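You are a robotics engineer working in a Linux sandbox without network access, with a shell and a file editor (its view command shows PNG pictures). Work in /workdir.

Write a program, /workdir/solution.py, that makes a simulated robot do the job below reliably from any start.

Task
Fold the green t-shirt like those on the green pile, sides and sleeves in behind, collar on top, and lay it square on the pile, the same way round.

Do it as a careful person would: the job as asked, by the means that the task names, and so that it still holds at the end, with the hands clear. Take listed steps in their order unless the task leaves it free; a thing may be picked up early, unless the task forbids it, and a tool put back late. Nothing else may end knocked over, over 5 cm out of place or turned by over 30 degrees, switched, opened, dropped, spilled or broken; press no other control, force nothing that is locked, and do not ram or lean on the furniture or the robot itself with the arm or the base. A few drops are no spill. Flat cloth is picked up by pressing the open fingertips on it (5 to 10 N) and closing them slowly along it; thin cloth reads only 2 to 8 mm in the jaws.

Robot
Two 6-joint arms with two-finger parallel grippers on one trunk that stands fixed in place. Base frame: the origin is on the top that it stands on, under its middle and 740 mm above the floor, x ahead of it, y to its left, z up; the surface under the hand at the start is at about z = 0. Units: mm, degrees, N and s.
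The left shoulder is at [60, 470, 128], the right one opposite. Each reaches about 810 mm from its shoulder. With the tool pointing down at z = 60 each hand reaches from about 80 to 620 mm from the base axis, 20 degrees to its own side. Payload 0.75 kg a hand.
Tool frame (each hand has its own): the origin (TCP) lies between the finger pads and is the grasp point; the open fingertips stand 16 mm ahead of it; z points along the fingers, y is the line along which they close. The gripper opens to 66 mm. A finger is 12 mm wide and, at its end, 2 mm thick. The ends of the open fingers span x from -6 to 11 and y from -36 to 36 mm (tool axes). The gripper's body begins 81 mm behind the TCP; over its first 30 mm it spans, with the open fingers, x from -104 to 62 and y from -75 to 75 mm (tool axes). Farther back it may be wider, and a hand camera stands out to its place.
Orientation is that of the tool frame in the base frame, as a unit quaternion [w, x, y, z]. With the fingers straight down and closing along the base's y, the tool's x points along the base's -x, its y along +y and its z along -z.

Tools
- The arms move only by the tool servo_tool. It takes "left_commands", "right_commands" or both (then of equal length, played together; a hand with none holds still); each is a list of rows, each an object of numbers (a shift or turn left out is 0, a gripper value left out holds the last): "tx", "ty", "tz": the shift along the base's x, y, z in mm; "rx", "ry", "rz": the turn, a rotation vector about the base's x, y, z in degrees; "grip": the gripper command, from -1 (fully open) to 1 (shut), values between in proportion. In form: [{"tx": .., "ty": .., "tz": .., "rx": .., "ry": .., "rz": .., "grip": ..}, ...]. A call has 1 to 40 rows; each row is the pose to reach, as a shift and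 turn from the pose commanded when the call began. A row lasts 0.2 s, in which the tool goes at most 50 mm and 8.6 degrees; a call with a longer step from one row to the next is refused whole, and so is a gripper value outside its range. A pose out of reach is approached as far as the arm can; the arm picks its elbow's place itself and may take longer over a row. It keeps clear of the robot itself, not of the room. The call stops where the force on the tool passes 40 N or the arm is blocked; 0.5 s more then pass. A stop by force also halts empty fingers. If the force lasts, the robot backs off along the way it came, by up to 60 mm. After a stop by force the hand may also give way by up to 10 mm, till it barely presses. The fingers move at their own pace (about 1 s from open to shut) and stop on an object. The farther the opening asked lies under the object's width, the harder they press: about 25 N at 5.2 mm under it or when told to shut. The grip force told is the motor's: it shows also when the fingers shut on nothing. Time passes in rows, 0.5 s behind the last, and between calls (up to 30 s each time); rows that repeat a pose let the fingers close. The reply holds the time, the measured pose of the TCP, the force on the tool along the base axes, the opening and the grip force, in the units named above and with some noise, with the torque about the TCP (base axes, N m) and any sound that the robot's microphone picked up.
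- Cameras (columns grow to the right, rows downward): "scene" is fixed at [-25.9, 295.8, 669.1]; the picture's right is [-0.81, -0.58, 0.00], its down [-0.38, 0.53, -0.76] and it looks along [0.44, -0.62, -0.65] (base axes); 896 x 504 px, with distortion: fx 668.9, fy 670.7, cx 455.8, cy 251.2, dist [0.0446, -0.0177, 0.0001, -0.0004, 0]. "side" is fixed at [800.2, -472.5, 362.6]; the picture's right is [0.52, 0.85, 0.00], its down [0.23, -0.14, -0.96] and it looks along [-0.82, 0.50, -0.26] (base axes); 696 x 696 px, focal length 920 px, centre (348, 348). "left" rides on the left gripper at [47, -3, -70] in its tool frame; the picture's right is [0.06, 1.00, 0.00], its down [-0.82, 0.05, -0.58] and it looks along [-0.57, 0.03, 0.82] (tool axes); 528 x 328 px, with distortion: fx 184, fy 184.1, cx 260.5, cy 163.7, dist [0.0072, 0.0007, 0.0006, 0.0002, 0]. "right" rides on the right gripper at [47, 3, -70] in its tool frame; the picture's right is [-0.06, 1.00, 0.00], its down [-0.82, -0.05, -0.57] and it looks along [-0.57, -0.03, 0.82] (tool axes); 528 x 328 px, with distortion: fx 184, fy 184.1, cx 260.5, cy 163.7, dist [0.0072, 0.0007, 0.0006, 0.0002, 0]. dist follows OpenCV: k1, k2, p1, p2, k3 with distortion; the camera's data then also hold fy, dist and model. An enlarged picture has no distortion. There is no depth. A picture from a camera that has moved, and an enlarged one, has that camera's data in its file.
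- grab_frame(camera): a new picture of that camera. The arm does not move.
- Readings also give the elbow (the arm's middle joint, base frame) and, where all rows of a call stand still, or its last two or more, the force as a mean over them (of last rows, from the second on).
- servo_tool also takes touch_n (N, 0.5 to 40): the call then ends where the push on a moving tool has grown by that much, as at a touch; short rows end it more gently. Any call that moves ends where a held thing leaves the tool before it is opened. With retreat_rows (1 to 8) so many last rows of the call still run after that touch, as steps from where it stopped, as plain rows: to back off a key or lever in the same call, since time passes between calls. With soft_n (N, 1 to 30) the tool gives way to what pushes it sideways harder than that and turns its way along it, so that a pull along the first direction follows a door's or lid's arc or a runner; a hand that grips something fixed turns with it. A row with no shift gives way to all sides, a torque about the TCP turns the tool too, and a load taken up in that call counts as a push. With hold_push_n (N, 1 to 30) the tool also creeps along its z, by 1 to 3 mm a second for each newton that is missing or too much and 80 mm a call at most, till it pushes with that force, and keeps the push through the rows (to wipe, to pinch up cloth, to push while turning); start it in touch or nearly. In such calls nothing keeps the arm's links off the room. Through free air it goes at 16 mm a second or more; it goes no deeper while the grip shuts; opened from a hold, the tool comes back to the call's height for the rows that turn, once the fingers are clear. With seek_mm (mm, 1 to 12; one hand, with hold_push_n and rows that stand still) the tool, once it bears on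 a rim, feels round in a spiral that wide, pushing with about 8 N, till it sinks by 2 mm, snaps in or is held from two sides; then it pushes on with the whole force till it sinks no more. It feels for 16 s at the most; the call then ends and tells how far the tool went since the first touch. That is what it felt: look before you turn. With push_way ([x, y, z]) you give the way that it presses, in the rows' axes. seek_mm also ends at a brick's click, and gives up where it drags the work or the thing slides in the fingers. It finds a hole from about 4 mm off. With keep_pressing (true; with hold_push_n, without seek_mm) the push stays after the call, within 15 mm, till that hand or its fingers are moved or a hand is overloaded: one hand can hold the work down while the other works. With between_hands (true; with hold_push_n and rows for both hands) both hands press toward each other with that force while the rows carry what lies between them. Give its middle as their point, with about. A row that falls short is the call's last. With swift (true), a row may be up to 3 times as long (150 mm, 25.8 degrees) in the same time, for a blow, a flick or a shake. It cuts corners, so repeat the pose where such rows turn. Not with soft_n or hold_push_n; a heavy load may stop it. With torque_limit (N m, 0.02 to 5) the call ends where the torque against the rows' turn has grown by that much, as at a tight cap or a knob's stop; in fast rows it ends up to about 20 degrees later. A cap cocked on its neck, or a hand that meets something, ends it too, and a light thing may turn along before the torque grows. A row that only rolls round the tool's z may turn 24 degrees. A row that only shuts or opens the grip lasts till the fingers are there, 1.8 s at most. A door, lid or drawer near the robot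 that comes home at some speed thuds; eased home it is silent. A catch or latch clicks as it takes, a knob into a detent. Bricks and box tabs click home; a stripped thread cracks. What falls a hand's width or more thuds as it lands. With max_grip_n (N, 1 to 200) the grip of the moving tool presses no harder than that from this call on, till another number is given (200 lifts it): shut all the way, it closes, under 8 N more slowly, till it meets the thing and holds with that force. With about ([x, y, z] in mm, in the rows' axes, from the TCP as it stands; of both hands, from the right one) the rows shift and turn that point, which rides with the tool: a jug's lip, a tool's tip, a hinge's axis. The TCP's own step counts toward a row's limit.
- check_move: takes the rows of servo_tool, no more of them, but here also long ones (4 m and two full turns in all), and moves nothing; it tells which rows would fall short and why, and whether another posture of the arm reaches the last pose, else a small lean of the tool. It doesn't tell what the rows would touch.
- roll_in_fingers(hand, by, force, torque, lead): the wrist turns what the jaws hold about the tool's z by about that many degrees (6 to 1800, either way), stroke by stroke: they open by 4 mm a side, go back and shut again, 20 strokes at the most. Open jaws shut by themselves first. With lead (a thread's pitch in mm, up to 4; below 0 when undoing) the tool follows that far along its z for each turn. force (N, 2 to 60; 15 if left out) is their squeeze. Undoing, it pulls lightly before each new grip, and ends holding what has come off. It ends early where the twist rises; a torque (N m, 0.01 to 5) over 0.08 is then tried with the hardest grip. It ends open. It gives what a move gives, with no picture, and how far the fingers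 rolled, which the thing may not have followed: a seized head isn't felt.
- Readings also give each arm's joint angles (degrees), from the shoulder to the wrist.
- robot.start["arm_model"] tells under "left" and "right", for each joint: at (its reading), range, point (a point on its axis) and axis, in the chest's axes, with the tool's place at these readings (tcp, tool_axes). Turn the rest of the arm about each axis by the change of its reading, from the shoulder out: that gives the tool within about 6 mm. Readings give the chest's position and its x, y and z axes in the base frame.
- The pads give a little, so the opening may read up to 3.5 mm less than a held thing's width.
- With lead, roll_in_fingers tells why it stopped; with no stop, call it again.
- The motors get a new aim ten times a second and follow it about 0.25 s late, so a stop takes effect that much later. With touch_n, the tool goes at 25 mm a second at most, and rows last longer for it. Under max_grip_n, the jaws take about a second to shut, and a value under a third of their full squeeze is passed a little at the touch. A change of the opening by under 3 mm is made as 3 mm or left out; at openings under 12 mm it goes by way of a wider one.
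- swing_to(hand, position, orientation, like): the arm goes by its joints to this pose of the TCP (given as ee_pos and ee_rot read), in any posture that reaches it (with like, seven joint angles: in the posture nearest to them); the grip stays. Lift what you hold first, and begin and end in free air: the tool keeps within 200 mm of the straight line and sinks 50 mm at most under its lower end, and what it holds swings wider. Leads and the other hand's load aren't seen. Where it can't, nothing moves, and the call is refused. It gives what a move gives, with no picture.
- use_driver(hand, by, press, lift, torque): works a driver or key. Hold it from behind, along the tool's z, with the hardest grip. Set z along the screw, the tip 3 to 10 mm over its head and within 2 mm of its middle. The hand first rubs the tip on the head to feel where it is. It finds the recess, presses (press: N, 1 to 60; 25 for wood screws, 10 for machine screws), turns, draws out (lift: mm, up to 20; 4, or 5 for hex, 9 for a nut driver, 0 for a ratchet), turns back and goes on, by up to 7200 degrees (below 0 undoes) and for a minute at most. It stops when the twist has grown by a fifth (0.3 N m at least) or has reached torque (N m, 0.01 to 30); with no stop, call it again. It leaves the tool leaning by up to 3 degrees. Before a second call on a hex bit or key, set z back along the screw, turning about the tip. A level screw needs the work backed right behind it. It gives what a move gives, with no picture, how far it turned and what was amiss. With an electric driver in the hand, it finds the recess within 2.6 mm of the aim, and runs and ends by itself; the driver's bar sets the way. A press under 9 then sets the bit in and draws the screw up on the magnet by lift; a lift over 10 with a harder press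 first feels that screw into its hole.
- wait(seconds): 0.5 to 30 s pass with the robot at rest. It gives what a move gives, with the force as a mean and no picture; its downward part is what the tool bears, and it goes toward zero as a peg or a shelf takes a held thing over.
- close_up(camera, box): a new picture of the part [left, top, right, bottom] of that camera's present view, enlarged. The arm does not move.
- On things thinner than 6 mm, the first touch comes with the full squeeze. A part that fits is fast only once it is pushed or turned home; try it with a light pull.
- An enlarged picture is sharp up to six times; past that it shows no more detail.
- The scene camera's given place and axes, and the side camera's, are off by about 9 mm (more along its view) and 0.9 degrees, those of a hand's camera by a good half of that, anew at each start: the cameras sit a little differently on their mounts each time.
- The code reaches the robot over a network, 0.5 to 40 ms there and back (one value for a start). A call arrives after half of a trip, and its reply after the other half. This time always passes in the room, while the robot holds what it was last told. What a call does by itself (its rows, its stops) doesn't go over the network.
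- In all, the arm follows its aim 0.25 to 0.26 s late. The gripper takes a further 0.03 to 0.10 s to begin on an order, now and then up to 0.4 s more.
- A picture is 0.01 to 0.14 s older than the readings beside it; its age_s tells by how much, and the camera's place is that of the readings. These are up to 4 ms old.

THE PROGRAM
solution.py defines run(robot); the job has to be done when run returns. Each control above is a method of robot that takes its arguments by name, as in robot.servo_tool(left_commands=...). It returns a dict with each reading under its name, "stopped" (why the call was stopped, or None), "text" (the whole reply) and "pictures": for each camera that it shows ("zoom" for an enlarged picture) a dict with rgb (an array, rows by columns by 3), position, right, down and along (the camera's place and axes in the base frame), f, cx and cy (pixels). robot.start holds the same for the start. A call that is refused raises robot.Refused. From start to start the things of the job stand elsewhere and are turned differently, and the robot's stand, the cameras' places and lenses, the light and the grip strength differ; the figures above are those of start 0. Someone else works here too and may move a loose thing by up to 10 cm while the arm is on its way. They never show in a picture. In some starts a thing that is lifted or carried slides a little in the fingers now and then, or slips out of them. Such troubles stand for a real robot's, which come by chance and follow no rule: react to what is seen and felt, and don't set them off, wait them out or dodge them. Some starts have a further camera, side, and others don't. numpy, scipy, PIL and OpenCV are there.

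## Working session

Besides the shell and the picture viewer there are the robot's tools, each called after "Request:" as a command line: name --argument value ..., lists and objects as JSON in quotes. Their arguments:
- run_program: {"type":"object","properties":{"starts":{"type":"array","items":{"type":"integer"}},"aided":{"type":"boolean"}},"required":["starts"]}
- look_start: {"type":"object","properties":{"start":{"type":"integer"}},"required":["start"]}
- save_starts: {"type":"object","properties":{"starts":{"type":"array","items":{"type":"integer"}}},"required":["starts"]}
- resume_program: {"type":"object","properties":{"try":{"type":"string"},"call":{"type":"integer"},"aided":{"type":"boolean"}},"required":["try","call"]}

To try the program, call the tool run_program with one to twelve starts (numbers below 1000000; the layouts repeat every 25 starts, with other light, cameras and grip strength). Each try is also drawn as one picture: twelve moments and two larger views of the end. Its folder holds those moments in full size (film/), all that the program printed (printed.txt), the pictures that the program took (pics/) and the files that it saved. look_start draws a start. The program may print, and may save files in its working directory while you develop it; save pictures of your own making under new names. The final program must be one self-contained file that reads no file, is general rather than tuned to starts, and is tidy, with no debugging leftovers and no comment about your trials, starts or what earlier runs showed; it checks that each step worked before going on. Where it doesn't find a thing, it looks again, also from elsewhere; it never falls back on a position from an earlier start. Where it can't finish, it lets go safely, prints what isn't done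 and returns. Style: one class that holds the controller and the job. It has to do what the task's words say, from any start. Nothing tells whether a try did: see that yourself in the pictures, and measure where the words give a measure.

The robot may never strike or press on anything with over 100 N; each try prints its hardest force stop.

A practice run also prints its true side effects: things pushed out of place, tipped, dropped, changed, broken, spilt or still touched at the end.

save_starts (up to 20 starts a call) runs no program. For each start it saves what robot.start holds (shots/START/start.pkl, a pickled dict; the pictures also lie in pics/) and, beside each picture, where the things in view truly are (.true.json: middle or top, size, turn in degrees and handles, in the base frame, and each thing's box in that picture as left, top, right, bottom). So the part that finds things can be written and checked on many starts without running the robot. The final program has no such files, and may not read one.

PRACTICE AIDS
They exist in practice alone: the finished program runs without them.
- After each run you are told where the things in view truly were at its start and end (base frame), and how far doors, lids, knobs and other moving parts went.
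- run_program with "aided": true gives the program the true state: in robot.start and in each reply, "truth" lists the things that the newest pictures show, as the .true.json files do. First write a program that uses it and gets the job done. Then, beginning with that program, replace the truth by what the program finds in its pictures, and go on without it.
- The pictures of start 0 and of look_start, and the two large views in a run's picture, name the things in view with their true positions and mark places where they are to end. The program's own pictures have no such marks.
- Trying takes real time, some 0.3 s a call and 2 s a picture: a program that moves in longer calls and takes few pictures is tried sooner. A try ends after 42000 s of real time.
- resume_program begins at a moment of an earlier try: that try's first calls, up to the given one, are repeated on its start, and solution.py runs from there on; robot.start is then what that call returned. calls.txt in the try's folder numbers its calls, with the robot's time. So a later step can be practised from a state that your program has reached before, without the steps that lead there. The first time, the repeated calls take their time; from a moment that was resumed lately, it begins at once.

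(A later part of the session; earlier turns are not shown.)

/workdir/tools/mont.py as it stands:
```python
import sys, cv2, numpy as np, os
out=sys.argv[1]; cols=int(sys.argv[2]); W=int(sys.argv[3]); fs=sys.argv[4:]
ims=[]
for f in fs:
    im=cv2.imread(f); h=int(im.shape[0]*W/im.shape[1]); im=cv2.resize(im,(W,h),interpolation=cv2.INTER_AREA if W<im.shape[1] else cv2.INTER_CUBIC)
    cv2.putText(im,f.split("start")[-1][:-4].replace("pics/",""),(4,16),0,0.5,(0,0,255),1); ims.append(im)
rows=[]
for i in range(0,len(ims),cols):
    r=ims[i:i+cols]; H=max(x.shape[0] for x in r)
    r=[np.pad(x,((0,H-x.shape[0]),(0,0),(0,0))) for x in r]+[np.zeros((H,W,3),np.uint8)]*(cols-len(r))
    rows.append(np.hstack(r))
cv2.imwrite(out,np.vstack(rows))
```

```bash
cd /workdir && cat src/core.py; sed -n 255,270p src/job.py
```

```text
"""Fold the green t-shirt like those on the green pile and lay it on the pile.

The shirt lies face down with its neck toward the robot. Its sides are swung in by the cuffs and its hem is carried up
to the shoulders. It is then turned round, taken in both hands and laid over onto the pile, collar up. All is measured
with the hand cameras. Units are mm and degrees in the base frame; a heading is an angle about z from the x axis.
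"""
from types import SimpleNamespace

import cv2
import numpy as np
from scipy.ndimage import map_coordinates
from scipy.spatial.transform import Rotation

HANDS = ("left", "right")
SIDE = {"left": 1, "right": -1}
PARK = {"left": [300, 400, 280, -20, 0, 0], "right": [300, -420, 280, 20, 0, 0]}
UP = np.array([0.0, 0.0, 1.0])
ALONG, ACROSS = 0, 1
TIP = 16.0            # fingertips ahead of the TCP
OPENING = 66.0
STEP = 2.0            # mesh of the grids on which pictures are measured
CLOTH_Z = 2.5         # height at which the border of flat cloth is seen
WRIST_BEND = 116.0    # the wrist bends no farther than this
ELBOW_ROOM = 65.0     # an elbow swings no farther out than this beyond its shoulder, clear of a wall

EASE = 8.0                                  # extra width between the side folds, for the cloth in their bends
CUFF_DROP = {"left": 28.0, "right": 36.0}   # a cuff is let go this high, clear of the layers under it
HEM_SHORT = 28.0                            # the hem is laid this far short of the neck's tips
HOLD_BACK = 48.0                            # the folded shirt is held this far behind the neck's tips
BITE = 35.0                                 # and this far in from its sides
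TAUT = 8.0, 15.0                            # each hand draws it outward this far to carry it and to lay it down
RELEASE = 22.0                              # it is let go this high over the pile
STROKE = 16.0                               # and smoothed at this height over the pile
SAG = {"left": 0.0, "right": 8.0}           # the right arm is stretched out there and sinks as it moves
WORK_SPOT = np.array([258.0, -135.0])       # both hands can take the folded shirt here
PILE_SPOT = 145.0, 5.0                      # y and heading at which both hands reach over the pile

# Half the outline of a t-shirt, (along from its middle toward the hem, across), as a first guess for the fit:
# neck line, shoulder, the cuff's two ends, armpit, hem corner.
TEE = np.array([[-209, 0], [-212, 25], [-218, 42], [-226, 52], [-212, 70], [-187, 135], [-157, 195],
                [-115, 263], [-21, 204], [-38, 166], [226, 166]], float)
CUFF_TOP, CUFF_LOW, HEM = 7, 8, 10

# Expected size of an arm's errors: six joint zeros, then the turn and shift of its camera on the mount.
ARM_SPREAD = np.r_[np.radians([1.5, 1.5, 1.5, 2.5, 2.0, 2.5]), np.radians([0.5] * 3), [3.0] * 3]


class ShirtFolder:
    """The controller for both arms and the steps of the job. A step that cannot be done raises RuntimeError."""

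    def __init__(self, robot):
        self.robot = robot
        self.state = robot.start
        self.links, self.mount, self.errors = {}, {}, {}    # each arm's model, its camera's mount, their errors
        self.aim, self.yaw = {}, {}                         # the pose and yaw that each hand was last sent to
        self.taken = {}                                     # for each hand that holds cloth, where it took it
        self.shirt = self.packet = self.narrowest = None    # the open shirt, the folded one, its narrower half's width
        self.pile = self.top = None                         # the pile's box and its height
        for hand in HANDS:
            model = robot.start["arm_model"][hand]
            points = np.array(model["point"] + [model["tcp"]], float) + robot.start["chest position"]
            shoulder, elbow, wrist, tcp = points[[1, 3, 5, 7]]
            self.links[hand] = shoulder, *np.linalg.norm([elbow - shoulder, wrist - elbow, tcp - wrist], axis=1)
            self.aim[hand] = self.reading(hand)
            self.mount[hand] = np.linalg.inv(self.aim[hand]) @ self.given_pose(robot.start["pictures"][hand])
            self.errors[hand] = np.zeros(12)
            self.yaw[hand] = 0.0

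    # ------------------------------------------------------------------ geometry

    @staticmethod
    def frame(rotation, position):
        pose = np.eye(4)
        pose[:3, :3], pose[:3, 3] = rotation, position
        return pose

    @staticmethod
    def turn(vector):
        return cv2.Rodrigues(np.asarray(vector, float))[0]

    @staticmethod
    def way(degrees):
        return np.array([np.cos(np.radians(degrees)), np.sin(np.radians(degrees))])

    def axes(self, degrees):
        """The way of a heading and the way to its left, as rows."""
        return np.array([self.way(degrees), self.way(degrees + 90)])

    @staticmethod
    def heading(vector):
        return np.degrees(np.arctan2(vector[1], vector[0]))

    def pose_of(self, place):
        """The tool's pose at a place: (x, y, z of the fingertips, yaw, lean of the tips toward x, toward y)."""
        rotation = (self.turn(np.radians([place[5], -place[4], 0])) @ self.turn(UP * np.radians(place[3]))
                    @ np.diag([-1.0, 1.0, -1.0]))
        return self.frame(rotation, place[:3] - TIP * rotation[:, 2])

    def place_of(self, pose, near_yaw):
        fingers = pose[:3, 2]
        lean = fingers[:2] / max(np.hypot(*fingers[:2]), 1e-9) * np.degrees(np.arccos(np.clip(-fingers[2], -1, 1)))
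        yaw = self.heading(self.turn(np.radians([-lean[1], lean[0], 0])) @ -pose[:3, 0])
        return np.r_[pose[:3, 3] + TIP * fingers, near_yaw + (yaw - near_yaw + 180) % 360 - 180, lean]

    def joints(self, hand, pose):
        """The six joint axes, and a point on each, with the tool at this pose."""
        shoulder, upper, fore, tool = self.links[hand]
        wrist = pose[:3, 3] - tool * pose[:3, 2]
        span = np.linalg.norm(wrist - shoulder)
        out = (wrist - shoulder) / span
        pitch = np.array([-out[1], out[0], 0]) / np.hypot(*out[:2])
        along = (upper ** 2 - fore ** 2 + span ** 2) / (2 * span)
        elbow = shoulder + out * along + np.cross(out, pitch) * np.sqrt(max(upper ** 2 - along ** 2, 0))
        forearm = (wrist - elbow) / np.linalg.norm(wrist - elbow)
        bend = np.cross(forearm, pose[:3, 2])
        axes = UP, pitch, pitch, forearm, bend / np.linalg.norm(bend), pose[:3, 2]
        return axes, (shoulder, shoulder, elbow, wrist, wrist, wrist)

    def true_pose(self, hand, pose, errors=None, joints=None):
        """Where the tool is when the motors read this pose."""
        errors = self.errors[hand] if errors is None else errors
        change = np.eye(4)
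        for axis, point, angle in zip(*(joints or self.joints(hand, pose)), errors):
            rotation = self.turn(axis * angle)
            change = change @ self.frame(rotation, point - rotation @ point)
        return change @ pose

    def motor_pose(self, hand, place):
        """What the motors must read for the fingertips to be at this place."""
        wanted = pose = self.pose_of(place)
        for _ in range(3):
            pose = pose @ np.linalg.inv(self.true_pose(hand, pose)) @ wanted
        return pose

    def reading(self, hand):
        w, x, y, z = self.state[hand + "_ee_rot"]
        return self.frame(Rotation.from_quat([x, y, z, w]).as_matrix(), self.state[hand + "_ee_pos"])

    def where(self, hand):
        return self.place_of(self.true_pose(hand, self.reading(hand)), self.yaw[hand])

    def aimed(self, hand):
        return self.place_of(self.true_pose(hand, self.aim[hand]), self.yaw[hand])

    def reachable(self, hand, place, margin=7):
        """The place, with the fingers leaning as far as it takes to keep arm, wrist and elbow within their room."""
        place, (shoulder, upper, fore, _) = np.array(place, float), self.links[hand]
        outward = (place[:2] - shoulder[:2]) / np.linalg.norm(place[:2] - shoulder[:2])
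        for _ in range(60):
            axes, points = self.joints(hand, self.motor_pose(hand, place))
            stretched = np.linalg.norm(points[3] - shoulder) > upper + fore - margin
            if stretched or axes[3] @ axes[5] < np.cos(np.radians(WRIST_BEND)):
                place[4:] += outward
            elif SIDE[hand] * (points[2] - shoulder)[1] > ELBOW_ROOM:
                place[4:] -= outward
            else:
                break
        return place

    # ------------------------------------------------------------------ motion

    def rows_through(self, starts, legs, speed):
        """Places row by row for hands that go through their waypoints in step."""
        rows = {hand: [] for hand in legs}
        last = dict(starts)
        for index in range(max(map(len, legs.values()))):
            goals = {hand: np.asarray(way[min(index, len(way) - 1)], float) for hand, way in legs.items()}
            steps = [goals[hand] - last[hand] for hand in legs]
            count = max(1, *(int(np.ceil(max(np.linalg.norm(s[:3]) / speed, np.linalg.norm(s[3:]) / 7.8)))
                             for s in steps))
            for hand, step in zip(legs, steps):
                rows[hand] += [last[hand] + step * (k + 1) / count for k in range(count)]
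            last = goals
        return rows

    def play(self, rows, grips=None, **options):
        """Send rows of places and tell whether all were reached. Grips are openings; the last one holds."""
        for first in range(0, len(next(iter(rows.values()))), 40):
            commands = {}
            for hand, places in rows.items():
                base, commands[hand + "_commands"] = self.aim[hand], []
                for index, place in enumerate(places[first:first + 40], first):
                    pose = self.motor_pose(hand, place)
                    twist = Rotation.from_matrix(pose[:3, :3] @ base[:3, :3].T).as_rotvec(degrees=True)
                    row = dict(zip(("tx", "ty", "tz", "rx", "ry", "rz"),
                                   map(float, (*(pose[:3, 3] - base[:3, 3]), *twist))))
                    if grips and hand in grips:
                        opening = np.take(grips[hand], index, mode="clip")
                        row["grip"] = float(np.clip(1 - 2 * opening / OPENING, -1, 1))
                    commands[hand + "_commands"].append(row)
                self.aim[hand], self.yaw[hand] = pose, place[3]
            self.state = self.robot.servo_tool(**commands, **options)
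            if self.state["stopped"] or "out of reach" in self.state["text"]:
                for hand in rows:
                    self.aim[hand] = self.reading(hand)
                return False
        return True

    def move(self, legs, speed=44.0, grips=None, free=True, **options):
        """Go through waypoints. A free hand starts from where it is, which takes out what it lagged behind."""
        if free:
            self.aim.update({hand: self.reading(hand) for hand in legs})
        return self.play(self.rows_through({hand: self.aimed(hand) for hand in legs}, legs, speed), grips, **options)

    def go(self, legs, **options):
        """Move through waypoints that are first brought within each arm's reach."""
        legs = {hand: [self.reachable(hand, place) for place in way] for hand, way in legs.items()}
        return self.move(legs, **options)

    def drag(self, hand, stretches, force, speed):
        """Press the fingertips down and slide them through stretches of places, at whatever height they bear."""
        press = dict(hold_push_n=force, push_way=[0, 0, -1])
        self.play({hand: [self.aimed(hand)] * 5}, **press)
        for places in stretches:
            level = self.where(hand)[2]
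            if not self.go({hand: [np.r_[place[:2], level, place[3:]] for place in places]}, speed=speed, **press):
                break

    def rise(self, hands, height):
        self.go({hand: [self.where(hand) + np.r_[height * UP, 0, 0, 0]] for hand in hands})

    def park(self, *hands):
        self.go({hand: [PARK[hand]] for hand in hands}, grips=dict.fromkeys(hands, OPENING))

    # ------------------------------------------------------------------ pictures

    def given_pose(self, picture):
        left, _, right = np.linalg.svd(np.array([picture["right"], picture["down"], picture["along"]], float).T)
        return self.frame(left @ right, picture["position"])

    def look(self, hand):
        picture = self.robot.grab_frame(camera=hand)["pictures"][hand]
        return self.view_of(hand, picture)

    def look_from(self, hand, place):
        self.go({hand: [place]}, grips={hand: OPENING})
        self.state = self.robot.wait(seconds=0.5)
        return self.look(hand)

    def view_of(self, hand, picture):
        """A hand's picture with its lens and with the arm's posture in which it was taken."""
        tool = self.given_pose(picture) @ np.linalg.inv(self.mount[hand])
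        matrix = [[picture["f"], 0, picture["cx"]], [0, picture.get("fy", picture["f"]), picture["cy"]], [0, 0, 1]]
        lens = np.array(matrix, float), np.array(picture.get("dist", np.zeros(5)), float)
        return dict(picture, hand=hand, tool=tool, joints=self.joints(hand, tool), lens=lens)

    def camera_pose(self, view, errors=None):
        hand = view["hand"]
        errors = self.errors[hand] if errors is None else errors
        return (self.true_pose(hand, view["tool"], errors, view["joints"]) @ self.mount[hand]
                @ self.frame(self.turn(errors[6:9]), errors[9:]))

    @staticmethod
    def rays(view, pixels):
        flat = cv2.undistortPoints(np.asarray(pixels, float).reshape(-1, 1, 2), *view["lens"]).reshape(-1, 2)
        return np.c_[flat, np.ones(len(flat))]

    @staticmethod
    def on_level(camera, rays, height):
        ways = rays @ camera[:3, :3].T
        return camera[:2, 3] + ways[:, :2] * ((height - camera[2, 3]) / np.minimum(ways[:, 2], -0.02))[:, None]

    def pixels_of(self, view, points):
        camera = self.camera_pose(view)
        local = (points - camera[:3, 3]) @ camera[:3, :3]
        x, y = (local[..., k] / np.maximum(local[..., 2], 1.0) for k in (0, 1))
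        matrix, (k1, k2, p1, p2, _) = view["lens"]
        square = np.minimum(x * x + y * y, 5.0)
        scale = 1 + k1 * square + k2 * square ** 2
        x, y = (x * scale + 2 * p1 * x * y + p2 * (square + 2 * x * x),
                y * scale + 2 * p2 * x * y + p1 * (square + 2 * y * y))
        return np.float32(matrix[0, 0] * x + matrix[0, 2]), np.float32(matrix[1, 1] * y + matrix[1, 2])

    @staticmethod
    def is_green(rgb):
        smooth = cv2.GaussianBlur(rgb.astype(np.float32), (0, 0), 0.7)
        return (smooth[..., 1] - smooth[..., ::2].max(axis=2)) / (smooth[..., 1] + 12) > 0.16

    def border(self, view):
        """Rays to the border between green cloth and the light top, and to points a pixel farther along it."""
        green = self.is_green(view["rgb"]).astype(np.uint8)
        contours = [c[:, 0] for c in cv2.findContours(green, cv2.RETR_EXTERNAL, cv2.CHAIN_APPROX_NONE)[0]
                    if cv2.contourArea(c) > 200]
        if not contours:
            return np.zeros((0, 3)), np.zeros((0, 3))
        points = np.vstack(contours)[::3]
        points = points[(points > 4).all(axis=1) & (points < np.array(green.shape[::-1]) - 5).all(axis=1)]
        slope = np.dstack(np.gradient(cv2.GaussianBlur(green.astype(np.float32), (0, 0), 1.5))[::-1])
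        outward = -slope[points[:, 1], points[:, 0]]
        outward /= np.linalg.norm(outward, axis=1, keepdims=True) + 1e-9
        offsets = np.arange(-3, 4.01, 0.5)
        samples = points[:, None] + outward[:, None] * offsets[:, None]
        profile = map_coordinates(view["rgb"][..., ::2].sum(axis=2, dtype=float), samples.T[::-1], order=1).T
        dark, light = profile[:, :2].mean(axis=1), profile[:, -2:].mean(axis=1)
        share = np.clip((light[:, None] - profile) / (light - dark + 1e-6)[:, None], 0, 1)
        points = points + outward * (offsets[0] - 0.25 + 0.5 * share.sum(axis=1))[:, None]
        clear = (light > dark + 60) & (light > 140)
        if not clear.any():
            return np.zeros((0, 3)), np.zeros((0, 3))
        return self.rays(view, points[clear]), self.rays(view, (points + outward[:, ::-1] * [-1, 1])[clear])

    def plan_view(self, view, grid, height):
        """The picture redrawn on a grid of table points, and for each: 1 cloth, -1 bare, 0 hidden."""
        columns, rows = self.pixels_of(view, np.dstack([grid, np.full(grid.shape[:2], height)]))
        light = cv2.erode(cv2.blur(view["rgb"], (3, 3)).min(axis=2), np.ones((2, 2))) > 62
        kind = np.where(self.is_green(view["rgb"]), 1.0, -1.0 * light).astype(np.float32)
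        return [cv2.remap(layer, columns, rows, cv2.INTER_LINEAR) for layer in (view["rgb"], kind)]

    def grid(self, middle, heading, half_length, half_width, step):
        """Table points in rows along the heading and columns to its left."""
        along, across = np.meshgrid(np.arange(-half_length, half_length + 0.1, step),
                                    np.arange(-half_width, half_width + 0.1, step), indexing="ij")
        return middle + along[..., None] * self.way(heading) + across[..., None] * self.way(heading + 90)

    # ------------------------------------------------------------------ the open shirt and the arms' errors

    def outline(self, shirt):
        """A shirt is (x, y, heading from neck to hem, its half outline); this gives its corners, anticlockwise."""
        half = shirt[3:].reshape(-1, 2)
        whole = np.vstack([half[:0:-1], half * [1, -1]])
        return shirt[:2] + whole @ self.axes(shirt[2])

    def match_shirt(self, view):
        """The rough place of the open shirt in one picture, or None."""
        step, reach = 6.0, 372.0
        grid = self.grid(np.array([300.0, 0.0]), 0, 600, 840, step)
        kind = self.plan_view(view, grid, CLOTH_Z)[1]
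        best = 0.35, None
        for heading in range(-180, 180, 5):
            corners = np.int32((self.outline(np.r_[0, 0, heading, TEE.ravel()])[:, ::-1] + reach) / step + 0.5)
            inside = cv2.fillPoly(np.zeros((int(2 * reach / step) + 1,) * 2, np.float32), [corners], 1.0)
            score = cv2.matchTemplate(kind, 2 * inside - cv2.dilate(inside, np.ones((9, 9))), cv2.TM_CCORR)
            row, column = np.unravel_index(score.argmax(), score.shape)
            if score.max() / inside.sum() > best[0]:
                best = score.max() / inside.sum(), np.r_[grid[row, column] + reach, heading, TEE.ravel()]
        return best[1]

    def nearest_sides(self, view, errors, corners):
        """For each border point: the nearest side of the outline that runs alike, its distance, a pixel's size."""
        camera = self.camera_pose(view, errors)
        points, ahead = (self.on_level(camera, rays, CLOTH_Z) for rays in view["border"])
        tangents = (points - ahead) / np.linalg.norm(ahead - points, axis=1, keepdims=True)
        sides = np.roll(corners, -1, axis=0) - corners
        lengths = np.linalg.norm(sides, axis=1)
        offsets = points[:, None] - corners
        share = np.clip((offsets * sides).sum(axis=2) / lengths ** 2, 0, 1)
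        gaps = np.linalg.norm(offsets - share[..., None] * sides, axis=2)
        gaps[tangents @ (sides / lengths[:, None]).T < 0.75] = 1e3
        pixel = np.linalg.norm(np.c_[points - camera[:2, 3], np.full(len(points), camera[2, 3])], axis=1) / view["f"]
        return gaps.argmin(axis=1), gaps.min(axis=1), pixel

    @staticmethod
    def misfit(corners, side, points):
        """How far each point lies inside its side of an outline."""
        run, off = (np.roll(corners, -1, axis=0) - corners)[side], points - corners[side]
        return (run[:, 0] * off[:, 1] - run[:, 1] * off[:, 0]) / np.linalg.norm(run, axis=1)

    def adjust(self, views, shirt, gates, fit_arms=True):
        """Fit the shirt's outline and both arms' errors to the borders in all views, within ever narrower gates."""
        guess = np.r_[shirt[:3], TEE.ravel(), np.zeros(24)]
        shape_spread = np.full(TEE.shape, 8.0)
        shape_spread[0, 1] = 0.01
        spread = np.r_[200, 200, 30, shape_spread.ravel(), ARM_SPREAD, ARM_SPREAD]
        values = np.r_[shirt, self.errors["left"], self.errors["right"]]
        own = {"left": slice(len(shirt), len(shirt) + 12), "right": slice(len(shirt) + 12, None)}
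        free = np.arange(len(values) if fit_arms else 3)
        for gate in gates:
            normal, pull = np.diag(spread ** -2.0), (guess - values) / spread ** 2
            nudges = np.diag(spread * 1e-4)
            outlines = [self.outline((values + nudge)[:len(shirt)]) for nudge in nudges[:len(shirt)]]
            corners = self.outline(values[:len(shirt)])
            for view in views:
                part = own[view["hand"]]
                side, gap, pixel = self.nearest_sides(view, values[part], corners)
                near = gap < gate
                view["matched"] = np.sum(gap < 3)
                side, pixel, rays = side[near], pixel[near], view["border"][0][near]
                points = self.on_level(self.camera_pose(view, values[part]), rays, CLOTH_Z)
                now = self.misfit(corners, side, points)
                slopes = np.zeros((len(now), len(values)))
                for k, other in enumerate(outlines):
                    slopes[:, k] = (self.misfit(other, side, points) - now) / nudges[k, k]
                for k in range(len(values))[part]:
                    moved = self.on_level(self.camera_pose(view, (values + nudges[k])[part]), rays, CLOTH_Z)
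                    slopes[:, k] = (self.misfit(corners, side, moved) - now) / nudges[k, k]
                weight = 1 / (9 * (1 + (0.5 * pixel) ** 2 + (gate / 6) ** 2) * (1 + (3 * now / gate) ** 2))
                normal += slopes.T * weight @ slopes
                pull -= slopes.T @ (weight * now)
            values[free] += np.linalg.solve(normal[np.ix_(free, free)], pull[free])
        for hand in HANDS:
            self.errors[hand] = values[own[hand]]
        return values[:len(shirt)]
                return
            if not tries_left:
                raise RuntimeError(f"the {hand} side does not stay folded")
            if np.linalg.norm(outside - cuff, axis=1).min() < 5:
                self.swing_over(hand, *cuff, line)
            else:
                along, across = outside[outside[:, 1] > outside[:, 1].max() - 10].mean(axis=0)
                self.swing_over(hand, min(along, half[HEM, 0] - 18), across - 14, line)

    def swing_over(self, hand, along, across, line):
        """Pinch the shirt's edge at this point and swing it briskly over a fold line."""
        side, heading = SIDE[hand], self.shirt[2]
        spot = self.on_shirt(along, side * across), heading + 90 * side, heading, [0, 0]
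        if not (self.pinch({hand: spot}, 36) and self.holds(0.8)):
            self.let_go(25 * UP)
            return
```

View /workdir/view/m.jpg

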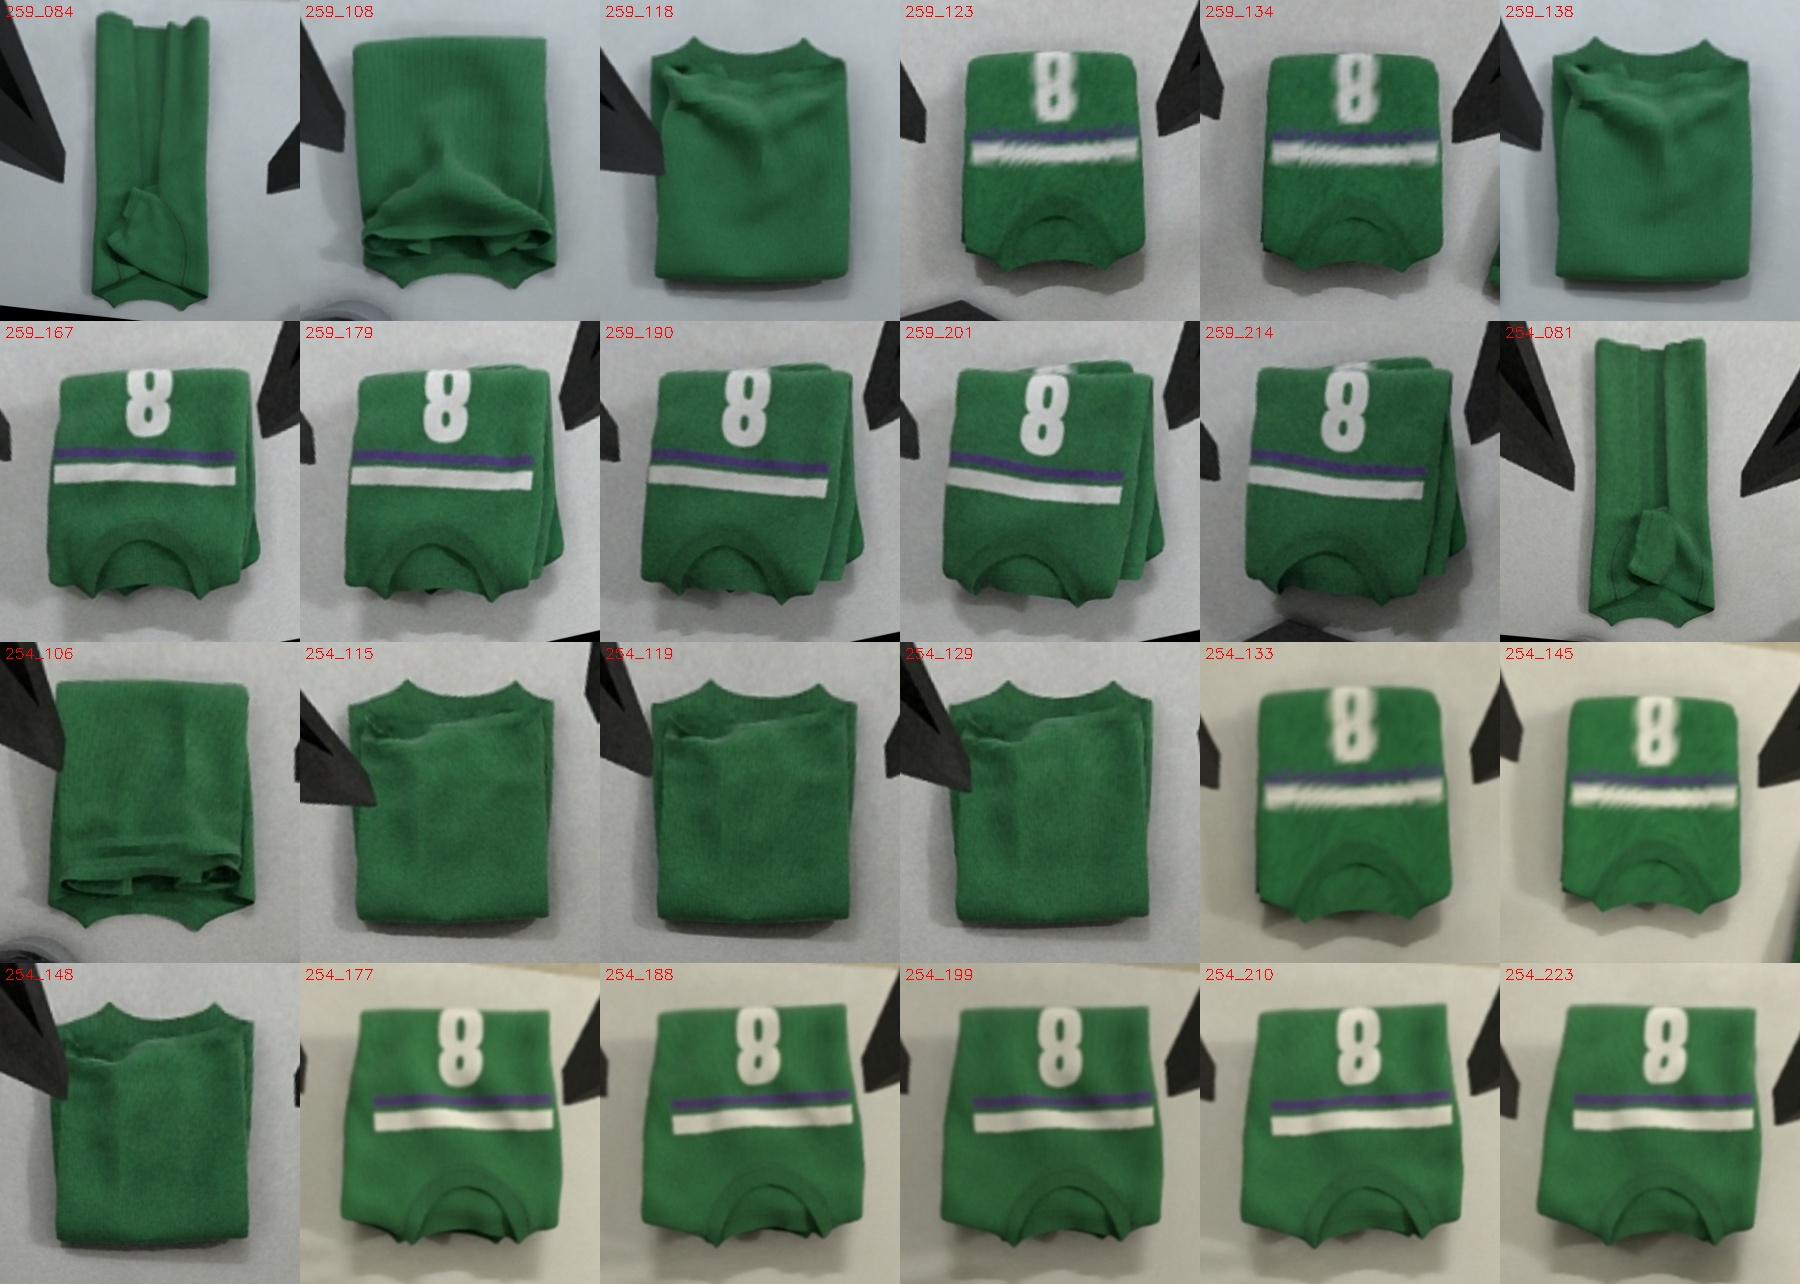

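```bash
cd /workdir && cat tools/tips_data.py; cat tools/state.py; sed -n '150,215p' runs/045_start259/calls.txt | cut -c1-220
```

```text
import sys,glob,json,pickle,numpy as np,cv2
from multiprocessing import Pool
exec(open('/workdir/src/final_023.py').read())
class R: pass
def pic(p):
    d=json.load(open(p[:-4]+'.json')); d['rgb']=cv2.imread(p)[...,::-1].copy(); return d
def one(a):
    run_,n=a; d=f'/workdir/runs/{run_}_start{n}'
    r=R(); r.start=pickle.load(open(f'/workdir/shots/{n}/start.pkl','rb'))
    P=[p for p in sorted(glob.glob(d+'/pics/*.png')) if '/000_' not in p]; it=iter(P)
    f=ShirtFolder(r); f.park=lambda *a:None; f.look_from=lambda h,p: f.view_of(h,pic(next(it)))
    f.survey_shirt(); f.find_pile(); rest=list(it)
    last=max(i for i,p in enumerate(rest) if 'right' in p)
    V=lambda L:[v for v in (f.view_of('left',pic(p)) for p in L if 'left' in p) if f.camera_pose(v)[2,3]>250]
    before,after=V(rest[:last])[-1],V(rest[last:])[0]
    return n,dict(mount=f.mount,errors=f.errors,links=f.links,top=f.top,before=before,after=after)
if __name__=='__main__':
    with Pool(4) as p: D=dict(p.map(one,[('023',n) for n in range(201,213)]+[('026',n) for n in range(213,225)]+[('037',n) for n in range(225,237)]+[('039',n) for n in range(237,249)]))
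    pickle.dump(D,open('/workdir/view/tips.pkl','wb'))
# usage: state.py RUN start... : prints a table of rebuilt controller states for resumed practice tries
import sys,glob,json,pickle,base64,numpy as np,cv2
exec(open('/workdir/src/final_023.py').read())
class R: pass
def pic(p):
    d=json.load(open(p[:-4]+'.json')); d['rgb']=cv2.imread(p)[...,::-1].copy(); return d
out={}
for arg in sys.argv[1:]:
    run_,n=arg.split(':'); n=int(n); d=f'/workdir/runs/{run_}_start{n}'
    r=R(); r.start=pickle.load(open(f'/workdir/shots/{n}/start.pkl','rb'))
    P=[p for p in sorted(glob.glob(d+'/pics/*.png')) if '/000_' not in p]; it=iter(P)
    f=ShirtFolder(r); f.park=lambda *a:None; f.look_from=lambda h,p: f.view_of(h,pic(next(it)))
    f.survey_shirt(); f.find_pile(); rest=list(it)
    high=[(p,f.view_of('left',pic(p))) for p in rest if 'left' in p]; high=[(p,v) for p,v in high if f.camera_pose(v)[2,3]>250]
    box=lambda v,z: f.measure(v,f.camera_pose(v)[:2,3]+[90,0],0,z)
    home,pile=box(high[-4][1],f.top-10),box(high[-3][1],f.top-10)
    pk=[f.view_of('right',pic(p)) for p in rest if 'right' in p]; pk=box([v for v in pk if f.camera_pose(v)[2,3]>250][-1],12)
    lite=lambda b: dict(heading=float(b.heading),height=float(b.height),middle=b.middle.tolist(),length=float(b.length),width=float(b.width))
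    out[n]=dict(links={h:[np.array(x).tolist() for x in f.links[h]] for h in HANDS},mount={h:f.mount[h].tolist() for h in HANDS},errors={h:f.errors[h].tolist() for h in HANDS},top=float(f.top),own=lite(f.pile),home=lite(home),pile=lite(pile),packet=lite(pk))
    print(n,[p[-13:] for p,_ in high[-4:]],lite(home),lite(pile),lite(pk),file=sys.stderr)
print('STATES=',repr(out))
150 225.2 s wait
151 225.2 s grab_frame
152 228.2 s servo_tool
153 229.7 s servo_tool
154 231.0 s servo_tool
155 231.7 s servo_tool
156 233.4 s servo_tool
157 234.6 s servo_tool
158 236.3 s servo_tool
159 239.2 s servo_tool
160 240.2 s wait
161 240.2 s grab_frame
162 243.2 s servo_tool
163 244.3 s servo_tool
164 245.7 s servo_tool
165 246.5 s servo_tool
166 248.2 s servo_tool
167 249.4 s servo_tool
168 251.2 s servo_tool
169 254.1 s servo_tool
170 255.1 s wait
171 255.1 s grab_frame
172 257.7 s servo_tool
173 261.0 s servo_tool
174 262.1 s servo_tool
175 263.6 s servo_tool
176 264.5 s servo_tool
177 265.6 s servo_tool
178 267.1 s servo_tool
179 268.2 s servo_tool
180 269.6 s servo_tool
181 272.5 s servo_tool
182 273.5 s wait
183 273.5 s grab_frame
184 274.4 s servo_tool
185 275.8 s servo_tool
```

```bash
cd /workdir && python3 tools/mont.py view/m2.jpg 6 300 view/r/start249_{081,106,135,165,178}* view/r/start257_{081,105,135,165,178}* view/r/start256_{084,109,138,168,181}*; ls exp tools; cat tools/rbuild.sh; cat exp/e27.py
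```

```text
exp:
e1.py
e10.py
e11.py
e12.py
e13.py
e14.py
e15.py
e16.py
e17.py
e18.py
e19.py
e2.py
e20.py
e21.py
e22.py
e23.py
e24.py
e25.py
e26.py
e27.py
e3.py
e4.py
e5.py
e6.py
e7.py
e8.py
e9.py
lib.py
res.py
snap.py
states.py

tools:
an.py
build.sh
calib1.py
calib2.py
calib3.py
calib4.py
calib5.py
cl.py
crop.py
dry.py
dry2.py
f.sh
fake.py
final.sh
fits.pkl
fits4.pkl
hem.py
hx.py
ik.py
judge.py
ld.py
limits.py
mont.py
overview.py
push.py
rbuild.sh
replay.py
ret.py
sidecrop.py
skew.py
sn.py
st.py
state.py
t1.py
t_cal.py
tips.py
tips_data.py
cd /workdir; cat src/core.py src/job.py src/wrap.py exp/snap.py exp/states.py exp/res.py exp/$1.py > solution.py; python3 -c "compile(open('solution.py').read(),'s','exec')"
class T(Res):
    def collar_tips(s,view,pile,height):
        if view is None: return np.array([45,50])
        t=super().collar_tips(view,pile,height); s.log('TIPS',t); return t
def run(robot):
    s=T(robot,N); pile=s.at; pile.view=None; s.yaw={'left':-80.,'right':100.}
    s.snap=lambda n:None; s.stage='sm'
    whole,amiss=s.centre_collar(pile); s.log('AMISS',amiss)
    del s.snap; s.snap('end')
```

View /workdir/view/m2.jpg

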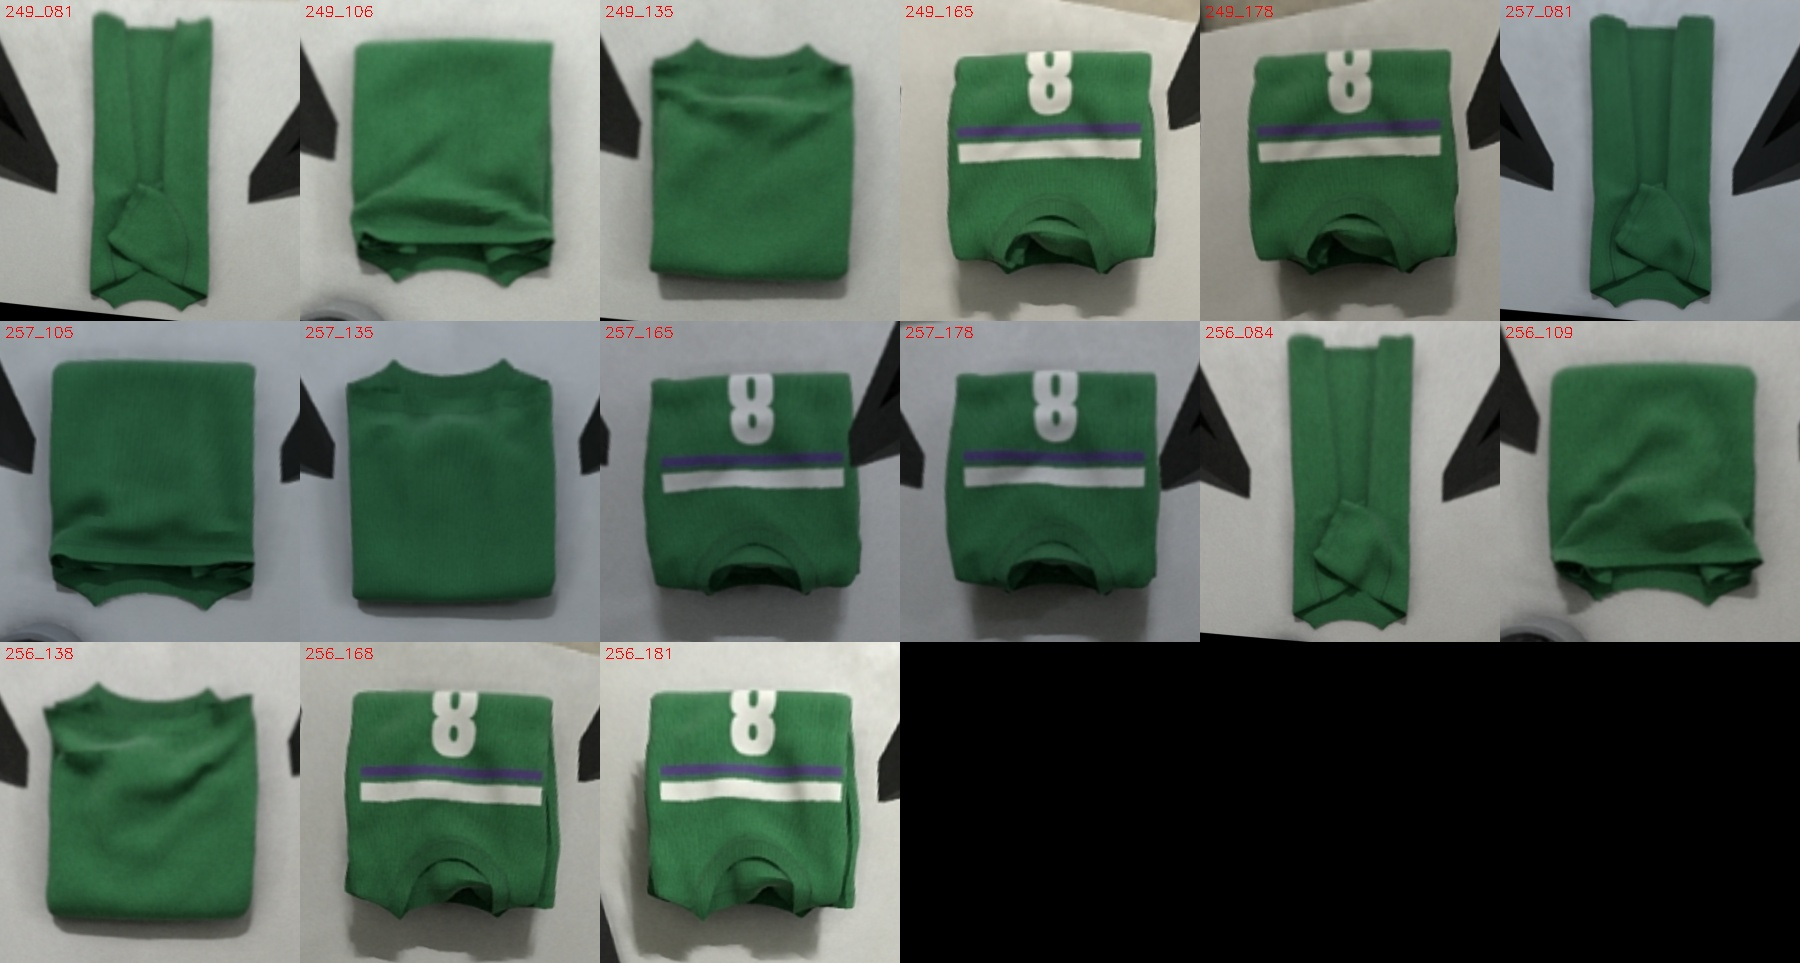

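```bash
cd /workdir && cat src/wrap.py exp/snap.py exp/res.py; cat tools/build.sh tools/final.sh; cat runs/045_start259/printed.txt | head -40; ls runs | tail -50
```

```text
import time, pickle, traceback
KEYS=[[349.7, 44.3, 202.4, 337.1, -355.2, 282.4], [287.6, -1.8, 202.2, 315.2, -275.2, 276.9], [287.0, 4.0, 202.8, 380.7, -318.0, 260.4], [350.3, 35.0, 202.0, 339.0, -306.9, 238.0], [286.9, 14.3, 203.2, 370.0, -401.0, 259.8], [287.0, 2.2, 202.9, 380.8, -380.4, 274.3], [350.4, 28.9, 202.4, 346.1, -355.7, 312.7], [287.1, 6.7, 202.7, 353.1, -309.9, 266.0], [286.8, -3.4, 202.6, 425.6, -399.9, 232.8], [349.1, 48.6, 202.5, 332.4, -253.4, 273.7], [287.7, -1.4, 202.6, 334.8, -330.4, 242.3], [347.8, 53.7, 202.5, 307.2, -284.1, 323.8], [287.2, -8.3, 202.3, 311.7, -341.6, 252.4], [287.0, -6.9, 202.1, 316.4, -330.4, 268.6], [350.2, 32.2, 202.4, 324.4, -264.7, 261.8], [349.9, 39.8, 202.7, 306.4, -285.2, 321.6], [348.6, 45.4, 202.4, 383.7, -422.2, 277.4], [346.9, 57.8, 202.8, 358.3, -397.4, 227.0], [286.7, -1.8, 201.9, 352.3, -291.8, 255.1], [351.3, 23.4, 202.6, 273.7, -225.4, 306.4], [347.6, 54.5, 202.7, 314.1, -276.2, 326.8], [348.3, 48.8, 202.8, 340.9, -353.2, 238.6], [287.3, 0.4, 202.2, 395.4, -436.1, 227.2], [350.6, 25.0, 202.3, 425.0, -426.7, 236.0], [287.1, 15.7, 202.8, 311.0, -280.0, 303.4]]
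def start_no(robot):
    import os,re
    m=re.search(r'start_?(\d+)',os.getcwd()); print('cwd',os.getcwd())
    if m: return int(m.group(1))
    k=[*robot.start['left_ee_pos'],*robot.start['right_ee_pos']]
    return int(np.argmin(np.linalg.norm(np.array(KEYS)-k,axis=1)))
class Dev(ShirtFolder):
    def __init__(s,robot):
        super().__init__(robot); s.t0=time.time(); s.f=open('log.txt','w'); s.k=0; s.aided='truth' in robot.start; s.views=[]
    def log(s,*a):
        with np.printoptions(precision=1,suppress=True,linewidth=200): print(*a,file=s.f,flush=True)
    def play(s,rows,grips=None,**o):
        ok=super().play(rows,grips,**o); L=s.state
        for h in rows:
            s.log(f"t={L['clock']:.1f} n={len(rows[h])}",h[0],'want',np.array(rows[h][-1]),'err',s.where(h)-rows[h][-1],'F',L[h+'_force'],'w',L[h+'_width'],L[h+'_finger_force'],'j',np.round(L[h+'_joint angles'][4:]).astype(int),(L['stopped'] or '')[:90])
        ex=[l for l in L['text'].split('\n') if not l.startswith(('clock','left_','right_','chest','stops so far','left joints','right joints'))]
        if ex: s.log('   TEXT',' | '.join(ex)[:300])
        return ok
    def look(s,hand):
        r=s.robot.grab_frame(camera=hand); s.truth=r.get('truth',[]); s.view=s.view_of(hand,r['pictures'][hand])
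        s.views.append((s.view,{h:e.copy() for h,e in s.errors.items()},s.truth)); return s.view
    def save(s,name,im): s.k+=1; cv2.imwrite(f'v{s.k:02d}_{name}.jpg',im[...,::-1])
    def zoom(s,name,h,box=(180,50,348,190)): s.save(name+'_zoom',s.robot.close_up(camera=h,box=list(box))['pictures']['zoom']['rgb'])
    def shot(s,name,*cams):
        for c in cams:
            if c in s.robot.start['pictures']: r=s.robot.grab_frame(camera=c); s.save(f'{name}_{c}',r['pictures'][c]['rgb']); s.truth=r.get('truth',[])
    def piles(s): return sorted([t for t in s.truth if t['name'].startswith('folded')],key=lambda t:-t['centre'][2])
    def tell(s,name):
        for t in s.truth:
            if t['name']=='green t-shirt':
                s.log('  TRUTH',name,t['own_corners'],t['neck'],t['top_z'])
                if name in('on','sm','pat','end') and s.piles():
                    p=s.piles()[0]; f=lambda q:np.round((np.array(q)[...,:2]-p['centre'][:2])@s.axes(p['yaw']-90).T)
                    s.log('  REL',name,' '.join(f'{a:.0f},{b:.0f}' for a,b in f(t['corners'])),'mid',f(t['centre']),'neck',f(t['neck']),t['neck'][2],'top',t['top_z'],'low',f(s.piles()[-1]['centre']))
        if name in('pile','end'): s.log('  PILE',name,[(t['centre'][:2],t['yaw']-90) for t in s.piles()])
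    def plan(s,name,mid,heading,z,hl,hw,ref=None):
        im=s.plan_view(s.view,s.grid(np.array(mid,float),heading+180,hl,hw,1.),z)[0].copy()
        if ref: cv2.rectangle(im,(int(hw-ref[1]/2),int(hl-ref[0]/2)),(int(hw+ref[1]/2),int(hl+ref[0]/2)),(255,80,0),1)
        s.save(name+'_top',im)
    stage=None
    def inspect(s,hand,middle,heading,height,what):
        b=super().inspect(hand,middle,heading,height,what)
        name=s.stage if what!='pile' or height>(s.top or 99) else 'pile'
        s.log('BOX',name,b.middle,round(b.heading,1),'L',round(b.length,1),'W',round(b.width,1),'fill',round(len(b.points)*4/b.length/b.width,3),'collar',round(s.collar_lead(b),1),'top',s.top)
        P=s.piles() if what=='pile' else []
        m,a=(P[0]['centre'][:2],P[0]['yaw']-90) if P else (b.middle,b.heading)
        s.plan(name,m,a,height,150,140,(229,189)); s.tell(name)
        if name in('sm','pat'): s.shot(name,'side')
        return b
    def overlook(s,hand):
        v=super().overlook(hand); name=s.stage
        s.log('OVER',name,s.shirt[:3],v['matched']); s.tell(name)
        if name in('L','R'): s.plan(name,s.shirt[:2],s.shirt[2],7,260,290 if name=='L' else 150)
        s.stage='again'
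        return v
    def swing_over(s,hand,*a):
        s.log('SWING',hand,np.array(a)); super().swing_over(hand,*a); s.stage=hand[0].upper()
    def carry_hem(s,b,least):
        s.log('STRIP',b.middle,round(b.heading,1),'L',round(b.length,1),'W',np.array([np.ptp(s.extent(b,1,a,a+8)) for a in range(-185,200,64)]))
        s.stage='H'; return super().carry_hem(b,least)
    def turn_round(s): s.stage='S'; super().turn_round(); s.stage='S2'
    def top_of(s,b): t=super().top_of(b); s.log('TOP',t); return t
    def smooth(s,*a,**k): super().smooth(*a,**k); s.stage='sm'
    def push_pile(s,*a):
        if s.stage in('sm','pat'): s.stage='end'
        return super().push_pile(*a)
    def survey_shirt(s):
        super().survey_shirt(); s.log('shirt',s.shirt,[v[0].get('matched') for v in s.views])
    def trial(s):
        try: s.work()
        except Exception: s.log(traceback.format_exc()); print(traceback.format_exc()[-300:])
        pickle.dump(s.views,open('views.pkl','wb'))
class V(Dev):
    def snap(s,name):
        r=s.robot.grab_frame(camera='scene'); s.truth=r.get('truth',[]); s.save(f'{name}_scene',r['pictures']['scene']['rgb'])
        if name in('on','sm1'): s.shot(name,'side')
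        S=[t for t in s.truth if t['name']=='green t-shirt']
        if s.piles(): s.P=s.piles()[0]
        if S:
            t=S[0]; p=s.P; f=lambda q:np.round(np.c_[(np.array(q,ndmin=2)[:,:2]-p['centre'][:2])@s.axes(p['yaw']-90).T,np.array(q,ndmin=2)[:,2]])
            g=lambda q:' '.join(f'{a:.0f},{b:.0f},{c:.0f}' for a,b,c in f(q))
            s.log('  SNAP',name,'| corners',g(t['corners']),'| own',g(t['own_corners']),'| mid',g(t['centre']),'| neck',g(t['neck']),'| top',t['top_z'],'| pile',p['centre'][:2],p['yaw']-90,'| hands',g([s.where(h)[:3] for h in HANDS]))
    def lay_on(s,pile):
        s.P=s.piles()[0]; s.laying=True; super().lay_on(pile); s.laying=False; s.snap('on'); s.n=0
    laying=False
    def carry(s,steps,speed):
        if s.laying and len(steps)==5:
            ok=super().carry(steps,speed); s.snap('laid'); return ok
        ok=super().carry(steps,speed)
        if s.laying and len(steps)==4: s.snap('hang')
        return ok
    def smooth(s,*a,**k):
        super().smooth(*a,**k); s.n+=1; s.snap(f'sm{s.n}')
class Res(V):
    def __init__(s,robot,n):
        S=STATES[n]; s.robot=robot; s.state=robot.start; s.t0=time.time(); s.f=open('log.txt','w'); s.k=0; s.views=[]; s.truth=[]
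        s.links={h:(np.array(S['links'][h][0]),*S['links'][h][1:]) for h in HANDS}
        s.mount={h:np.array(S['mount'][h]) for h in HANDS}; s.errors={h:np.array(S['errors'][h]) for h in HANDS}
        s.aim={h:s.reading(h) for h in HANDS}; s.yaw={'left':-150.,'right':150.}; s.taken={}
        B=lambda d: SimpleNamespace(**{k:np.array(v) if k=='middle' else v for k,v in d.items()})
        s.pile,s.home,s.at,s.packet=B(S['own']),B(S['home']),B(S['pile']),B(S['packet']); s.top=S['top']; s.n=0
    def shot(s,name,*cams):
        for c in cams:
            try: r=s.robot.grab_frame(camera=c); s.save(f'{name}_{c}',r['pictures'][c]['rgb']); s.truth=r.get('truth',[])
            except Exception as e: pass
    def near(s,name,cam):
        r=s.robot.grab_frame(camera=cam); p=r['pictures'][cam]
        q=np.r_[s.on_box(s.at,-60,0),s.top+15]-p['position']; z=q@p['along']
        x,y=p['cx']+p['f']*(q@p['right'])/z,p['cy']+p['f']*(q@p['down'])/z; w=p['f']*170/z
        H,W=p['rgb'].shape[:2]; box=[int(max(0,x-w)),int(max(0,y-.8*w)),int(min(W,x+w)),int(min(H,y+.7*w))]
        s.save(f'{name}_{cam}',s.robot.close_up(camera=cam,box=box)['pictures']['zoom']['rgb'])
    def snap(s,name):
        for c in('scene','side'):
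            try: s.near(name,c)
            except Exception as e: s.log('no',c,str(e)[:80])
        r=s.robot.grab_frame(camera='scene'); s.truth=r.get('truth',[])
        S=[t for t in s.truth if t['name']=='green t-shirt']; p=s.at
        if S:
            t=S[0]; f=lambda q:np.round(np.c_[(np.array(q,ndmin=2)[:,:2]-p.middle)@s.axes(p.heading).T,np.array(q,ndmin=2)[:,2]])
            g=lambda q:' '.join(f'{a:.0f},{b:.0f},{c:.0f}' for a,b,c in f(q))
            s.log('  SNAP',name,'| corners',g(t['corners']),'| own',g(t['own_corners']),'| mid',g(t['centre']),'| neck',g(t['neck']),'| top',t['top_z'],'| hands',g([s.where(h)[:3] for h in HANDS]))
    def release(s):
        path = (0, 0), (3, 4), (8, 8), (20, 12), (40, 16), (55, 34), (60, 70)
        left = s.way(s.at.heading + 90)
        s.go({hand: [s.aimed(hand) + np.r_[side * out * left, up, 0, 0, 0] for out, up in path]
                 for hand, side in SIDE.items()}, grips=dict.fromkeys(HANDS, [12, 24, 36]), free=False)
    def tips(f,view,pile,height):
        grid=f.grid(f.on_box(pile,-pile.length/2+20,0),pile.heading,60,90,1.0)
        cloth=f.plan_view(view,grid,height)[1]>0
        edge=np.where(cloth.any(axis=0),cloth.argmax(axis=0),len(cloth)).astype(float)
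        edge=cv2.GaussianBlur(edge[None],(0,0),1.5)[0]; y=np.arange(-90,91)
        return np.array([y[s*y>10][edge[s*y>10].argmin()] for s in(-1,1)])
    def check(s):
        s.go({"right": [[300, -150, 200, 90, 0, 10]]})
        s.stage='sm'; w=s.inspect("left", s.at.middle, s.at.heading, s.top + 14, "pile")
        t=s.tips(w.view,s.at,s.top+14); s.log('TIPS',t); return t
    def stroke(self, pile, along, strokes, deep=0):
        def both(k, above, moving=False, more=0):
            return {hand: [np.r_[self.on_box(pile, along, SIDE[hand] * ((ends[k] if k is not None else 100)+more)),
                                 self.top + STROKE - deep + above + moving * SAG[hand],
                                 pile.heading - 90 * SIDE[hand], -SIDE[hand] * 35 * self.way(pile.heading + 90)]]
                    for hand, ends in strokes.items()}
        self.go(both(None, 90, moving=True), grips=dict.fromkeys(strokes, 24))
        self.go(both(0, 40))
        for _ in range(2):
            self.go(both(0, 0), speed=12)
        self.go(both(1, 0, moving=True), speed=8)
        self.go(both(1, 85, moving=True, more=6))
cd /workdir; cat src/core.py src/job.py src/wrap.py exp/snap.py exp/$1.py > solution.py; cat src/core.py src/job.py > /tmp/s.py; printf '\n\ndef run(robot):\n    ShirtFolder(robot).work()\n' >> /tmp/s.py
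for p in "247 269 -5" "296 381 -17" "400 289 6" "317 309 25"; do python3 tools/dry2.py $p | tail -2; done
cd /workdir; cat src/core.py src/job.py > /tmp/s.py; printf '\n\ndef run(robot):\n    ShirtFolder(robot).work()\n' >> /tmp/s.py; cp /tmp/s.py solution.py
for p in "247 269 -5" "296 381 -17" "400 289 6" "317 309 25"; do python3 tools/dry2.py $p | tail -2; done
awk 'length>120{print FILENAME": "FNR": "length}' solution.py; wc -l solution.py
Stopped: the shirt does not lie collar up on the pile. Not done: laying it on the pile.
026_start224
028_start215
029_start215
030_start215
031_start203
032_start203
033_start215
034_start203
035_start203
036_start215
037_start225
037_start226
037_start227
037_start228
037_start229
037_start230
037_start231
037_start232
037_start233
037_start234
037_start235
037_start236
039_start237
039_start238
039_start239
039_start240
039_start241
039_start242
039_start243
039_start244
039_start245
039_start246
039_start247
039_start248
041_start243
042_start210
043_start243
044_start210
045_start249
045_start250
045_start251
045_start252
045_start253
045_start254
045_start255
045_start256
045_start257
045_start258
045_start259
045_start260
```

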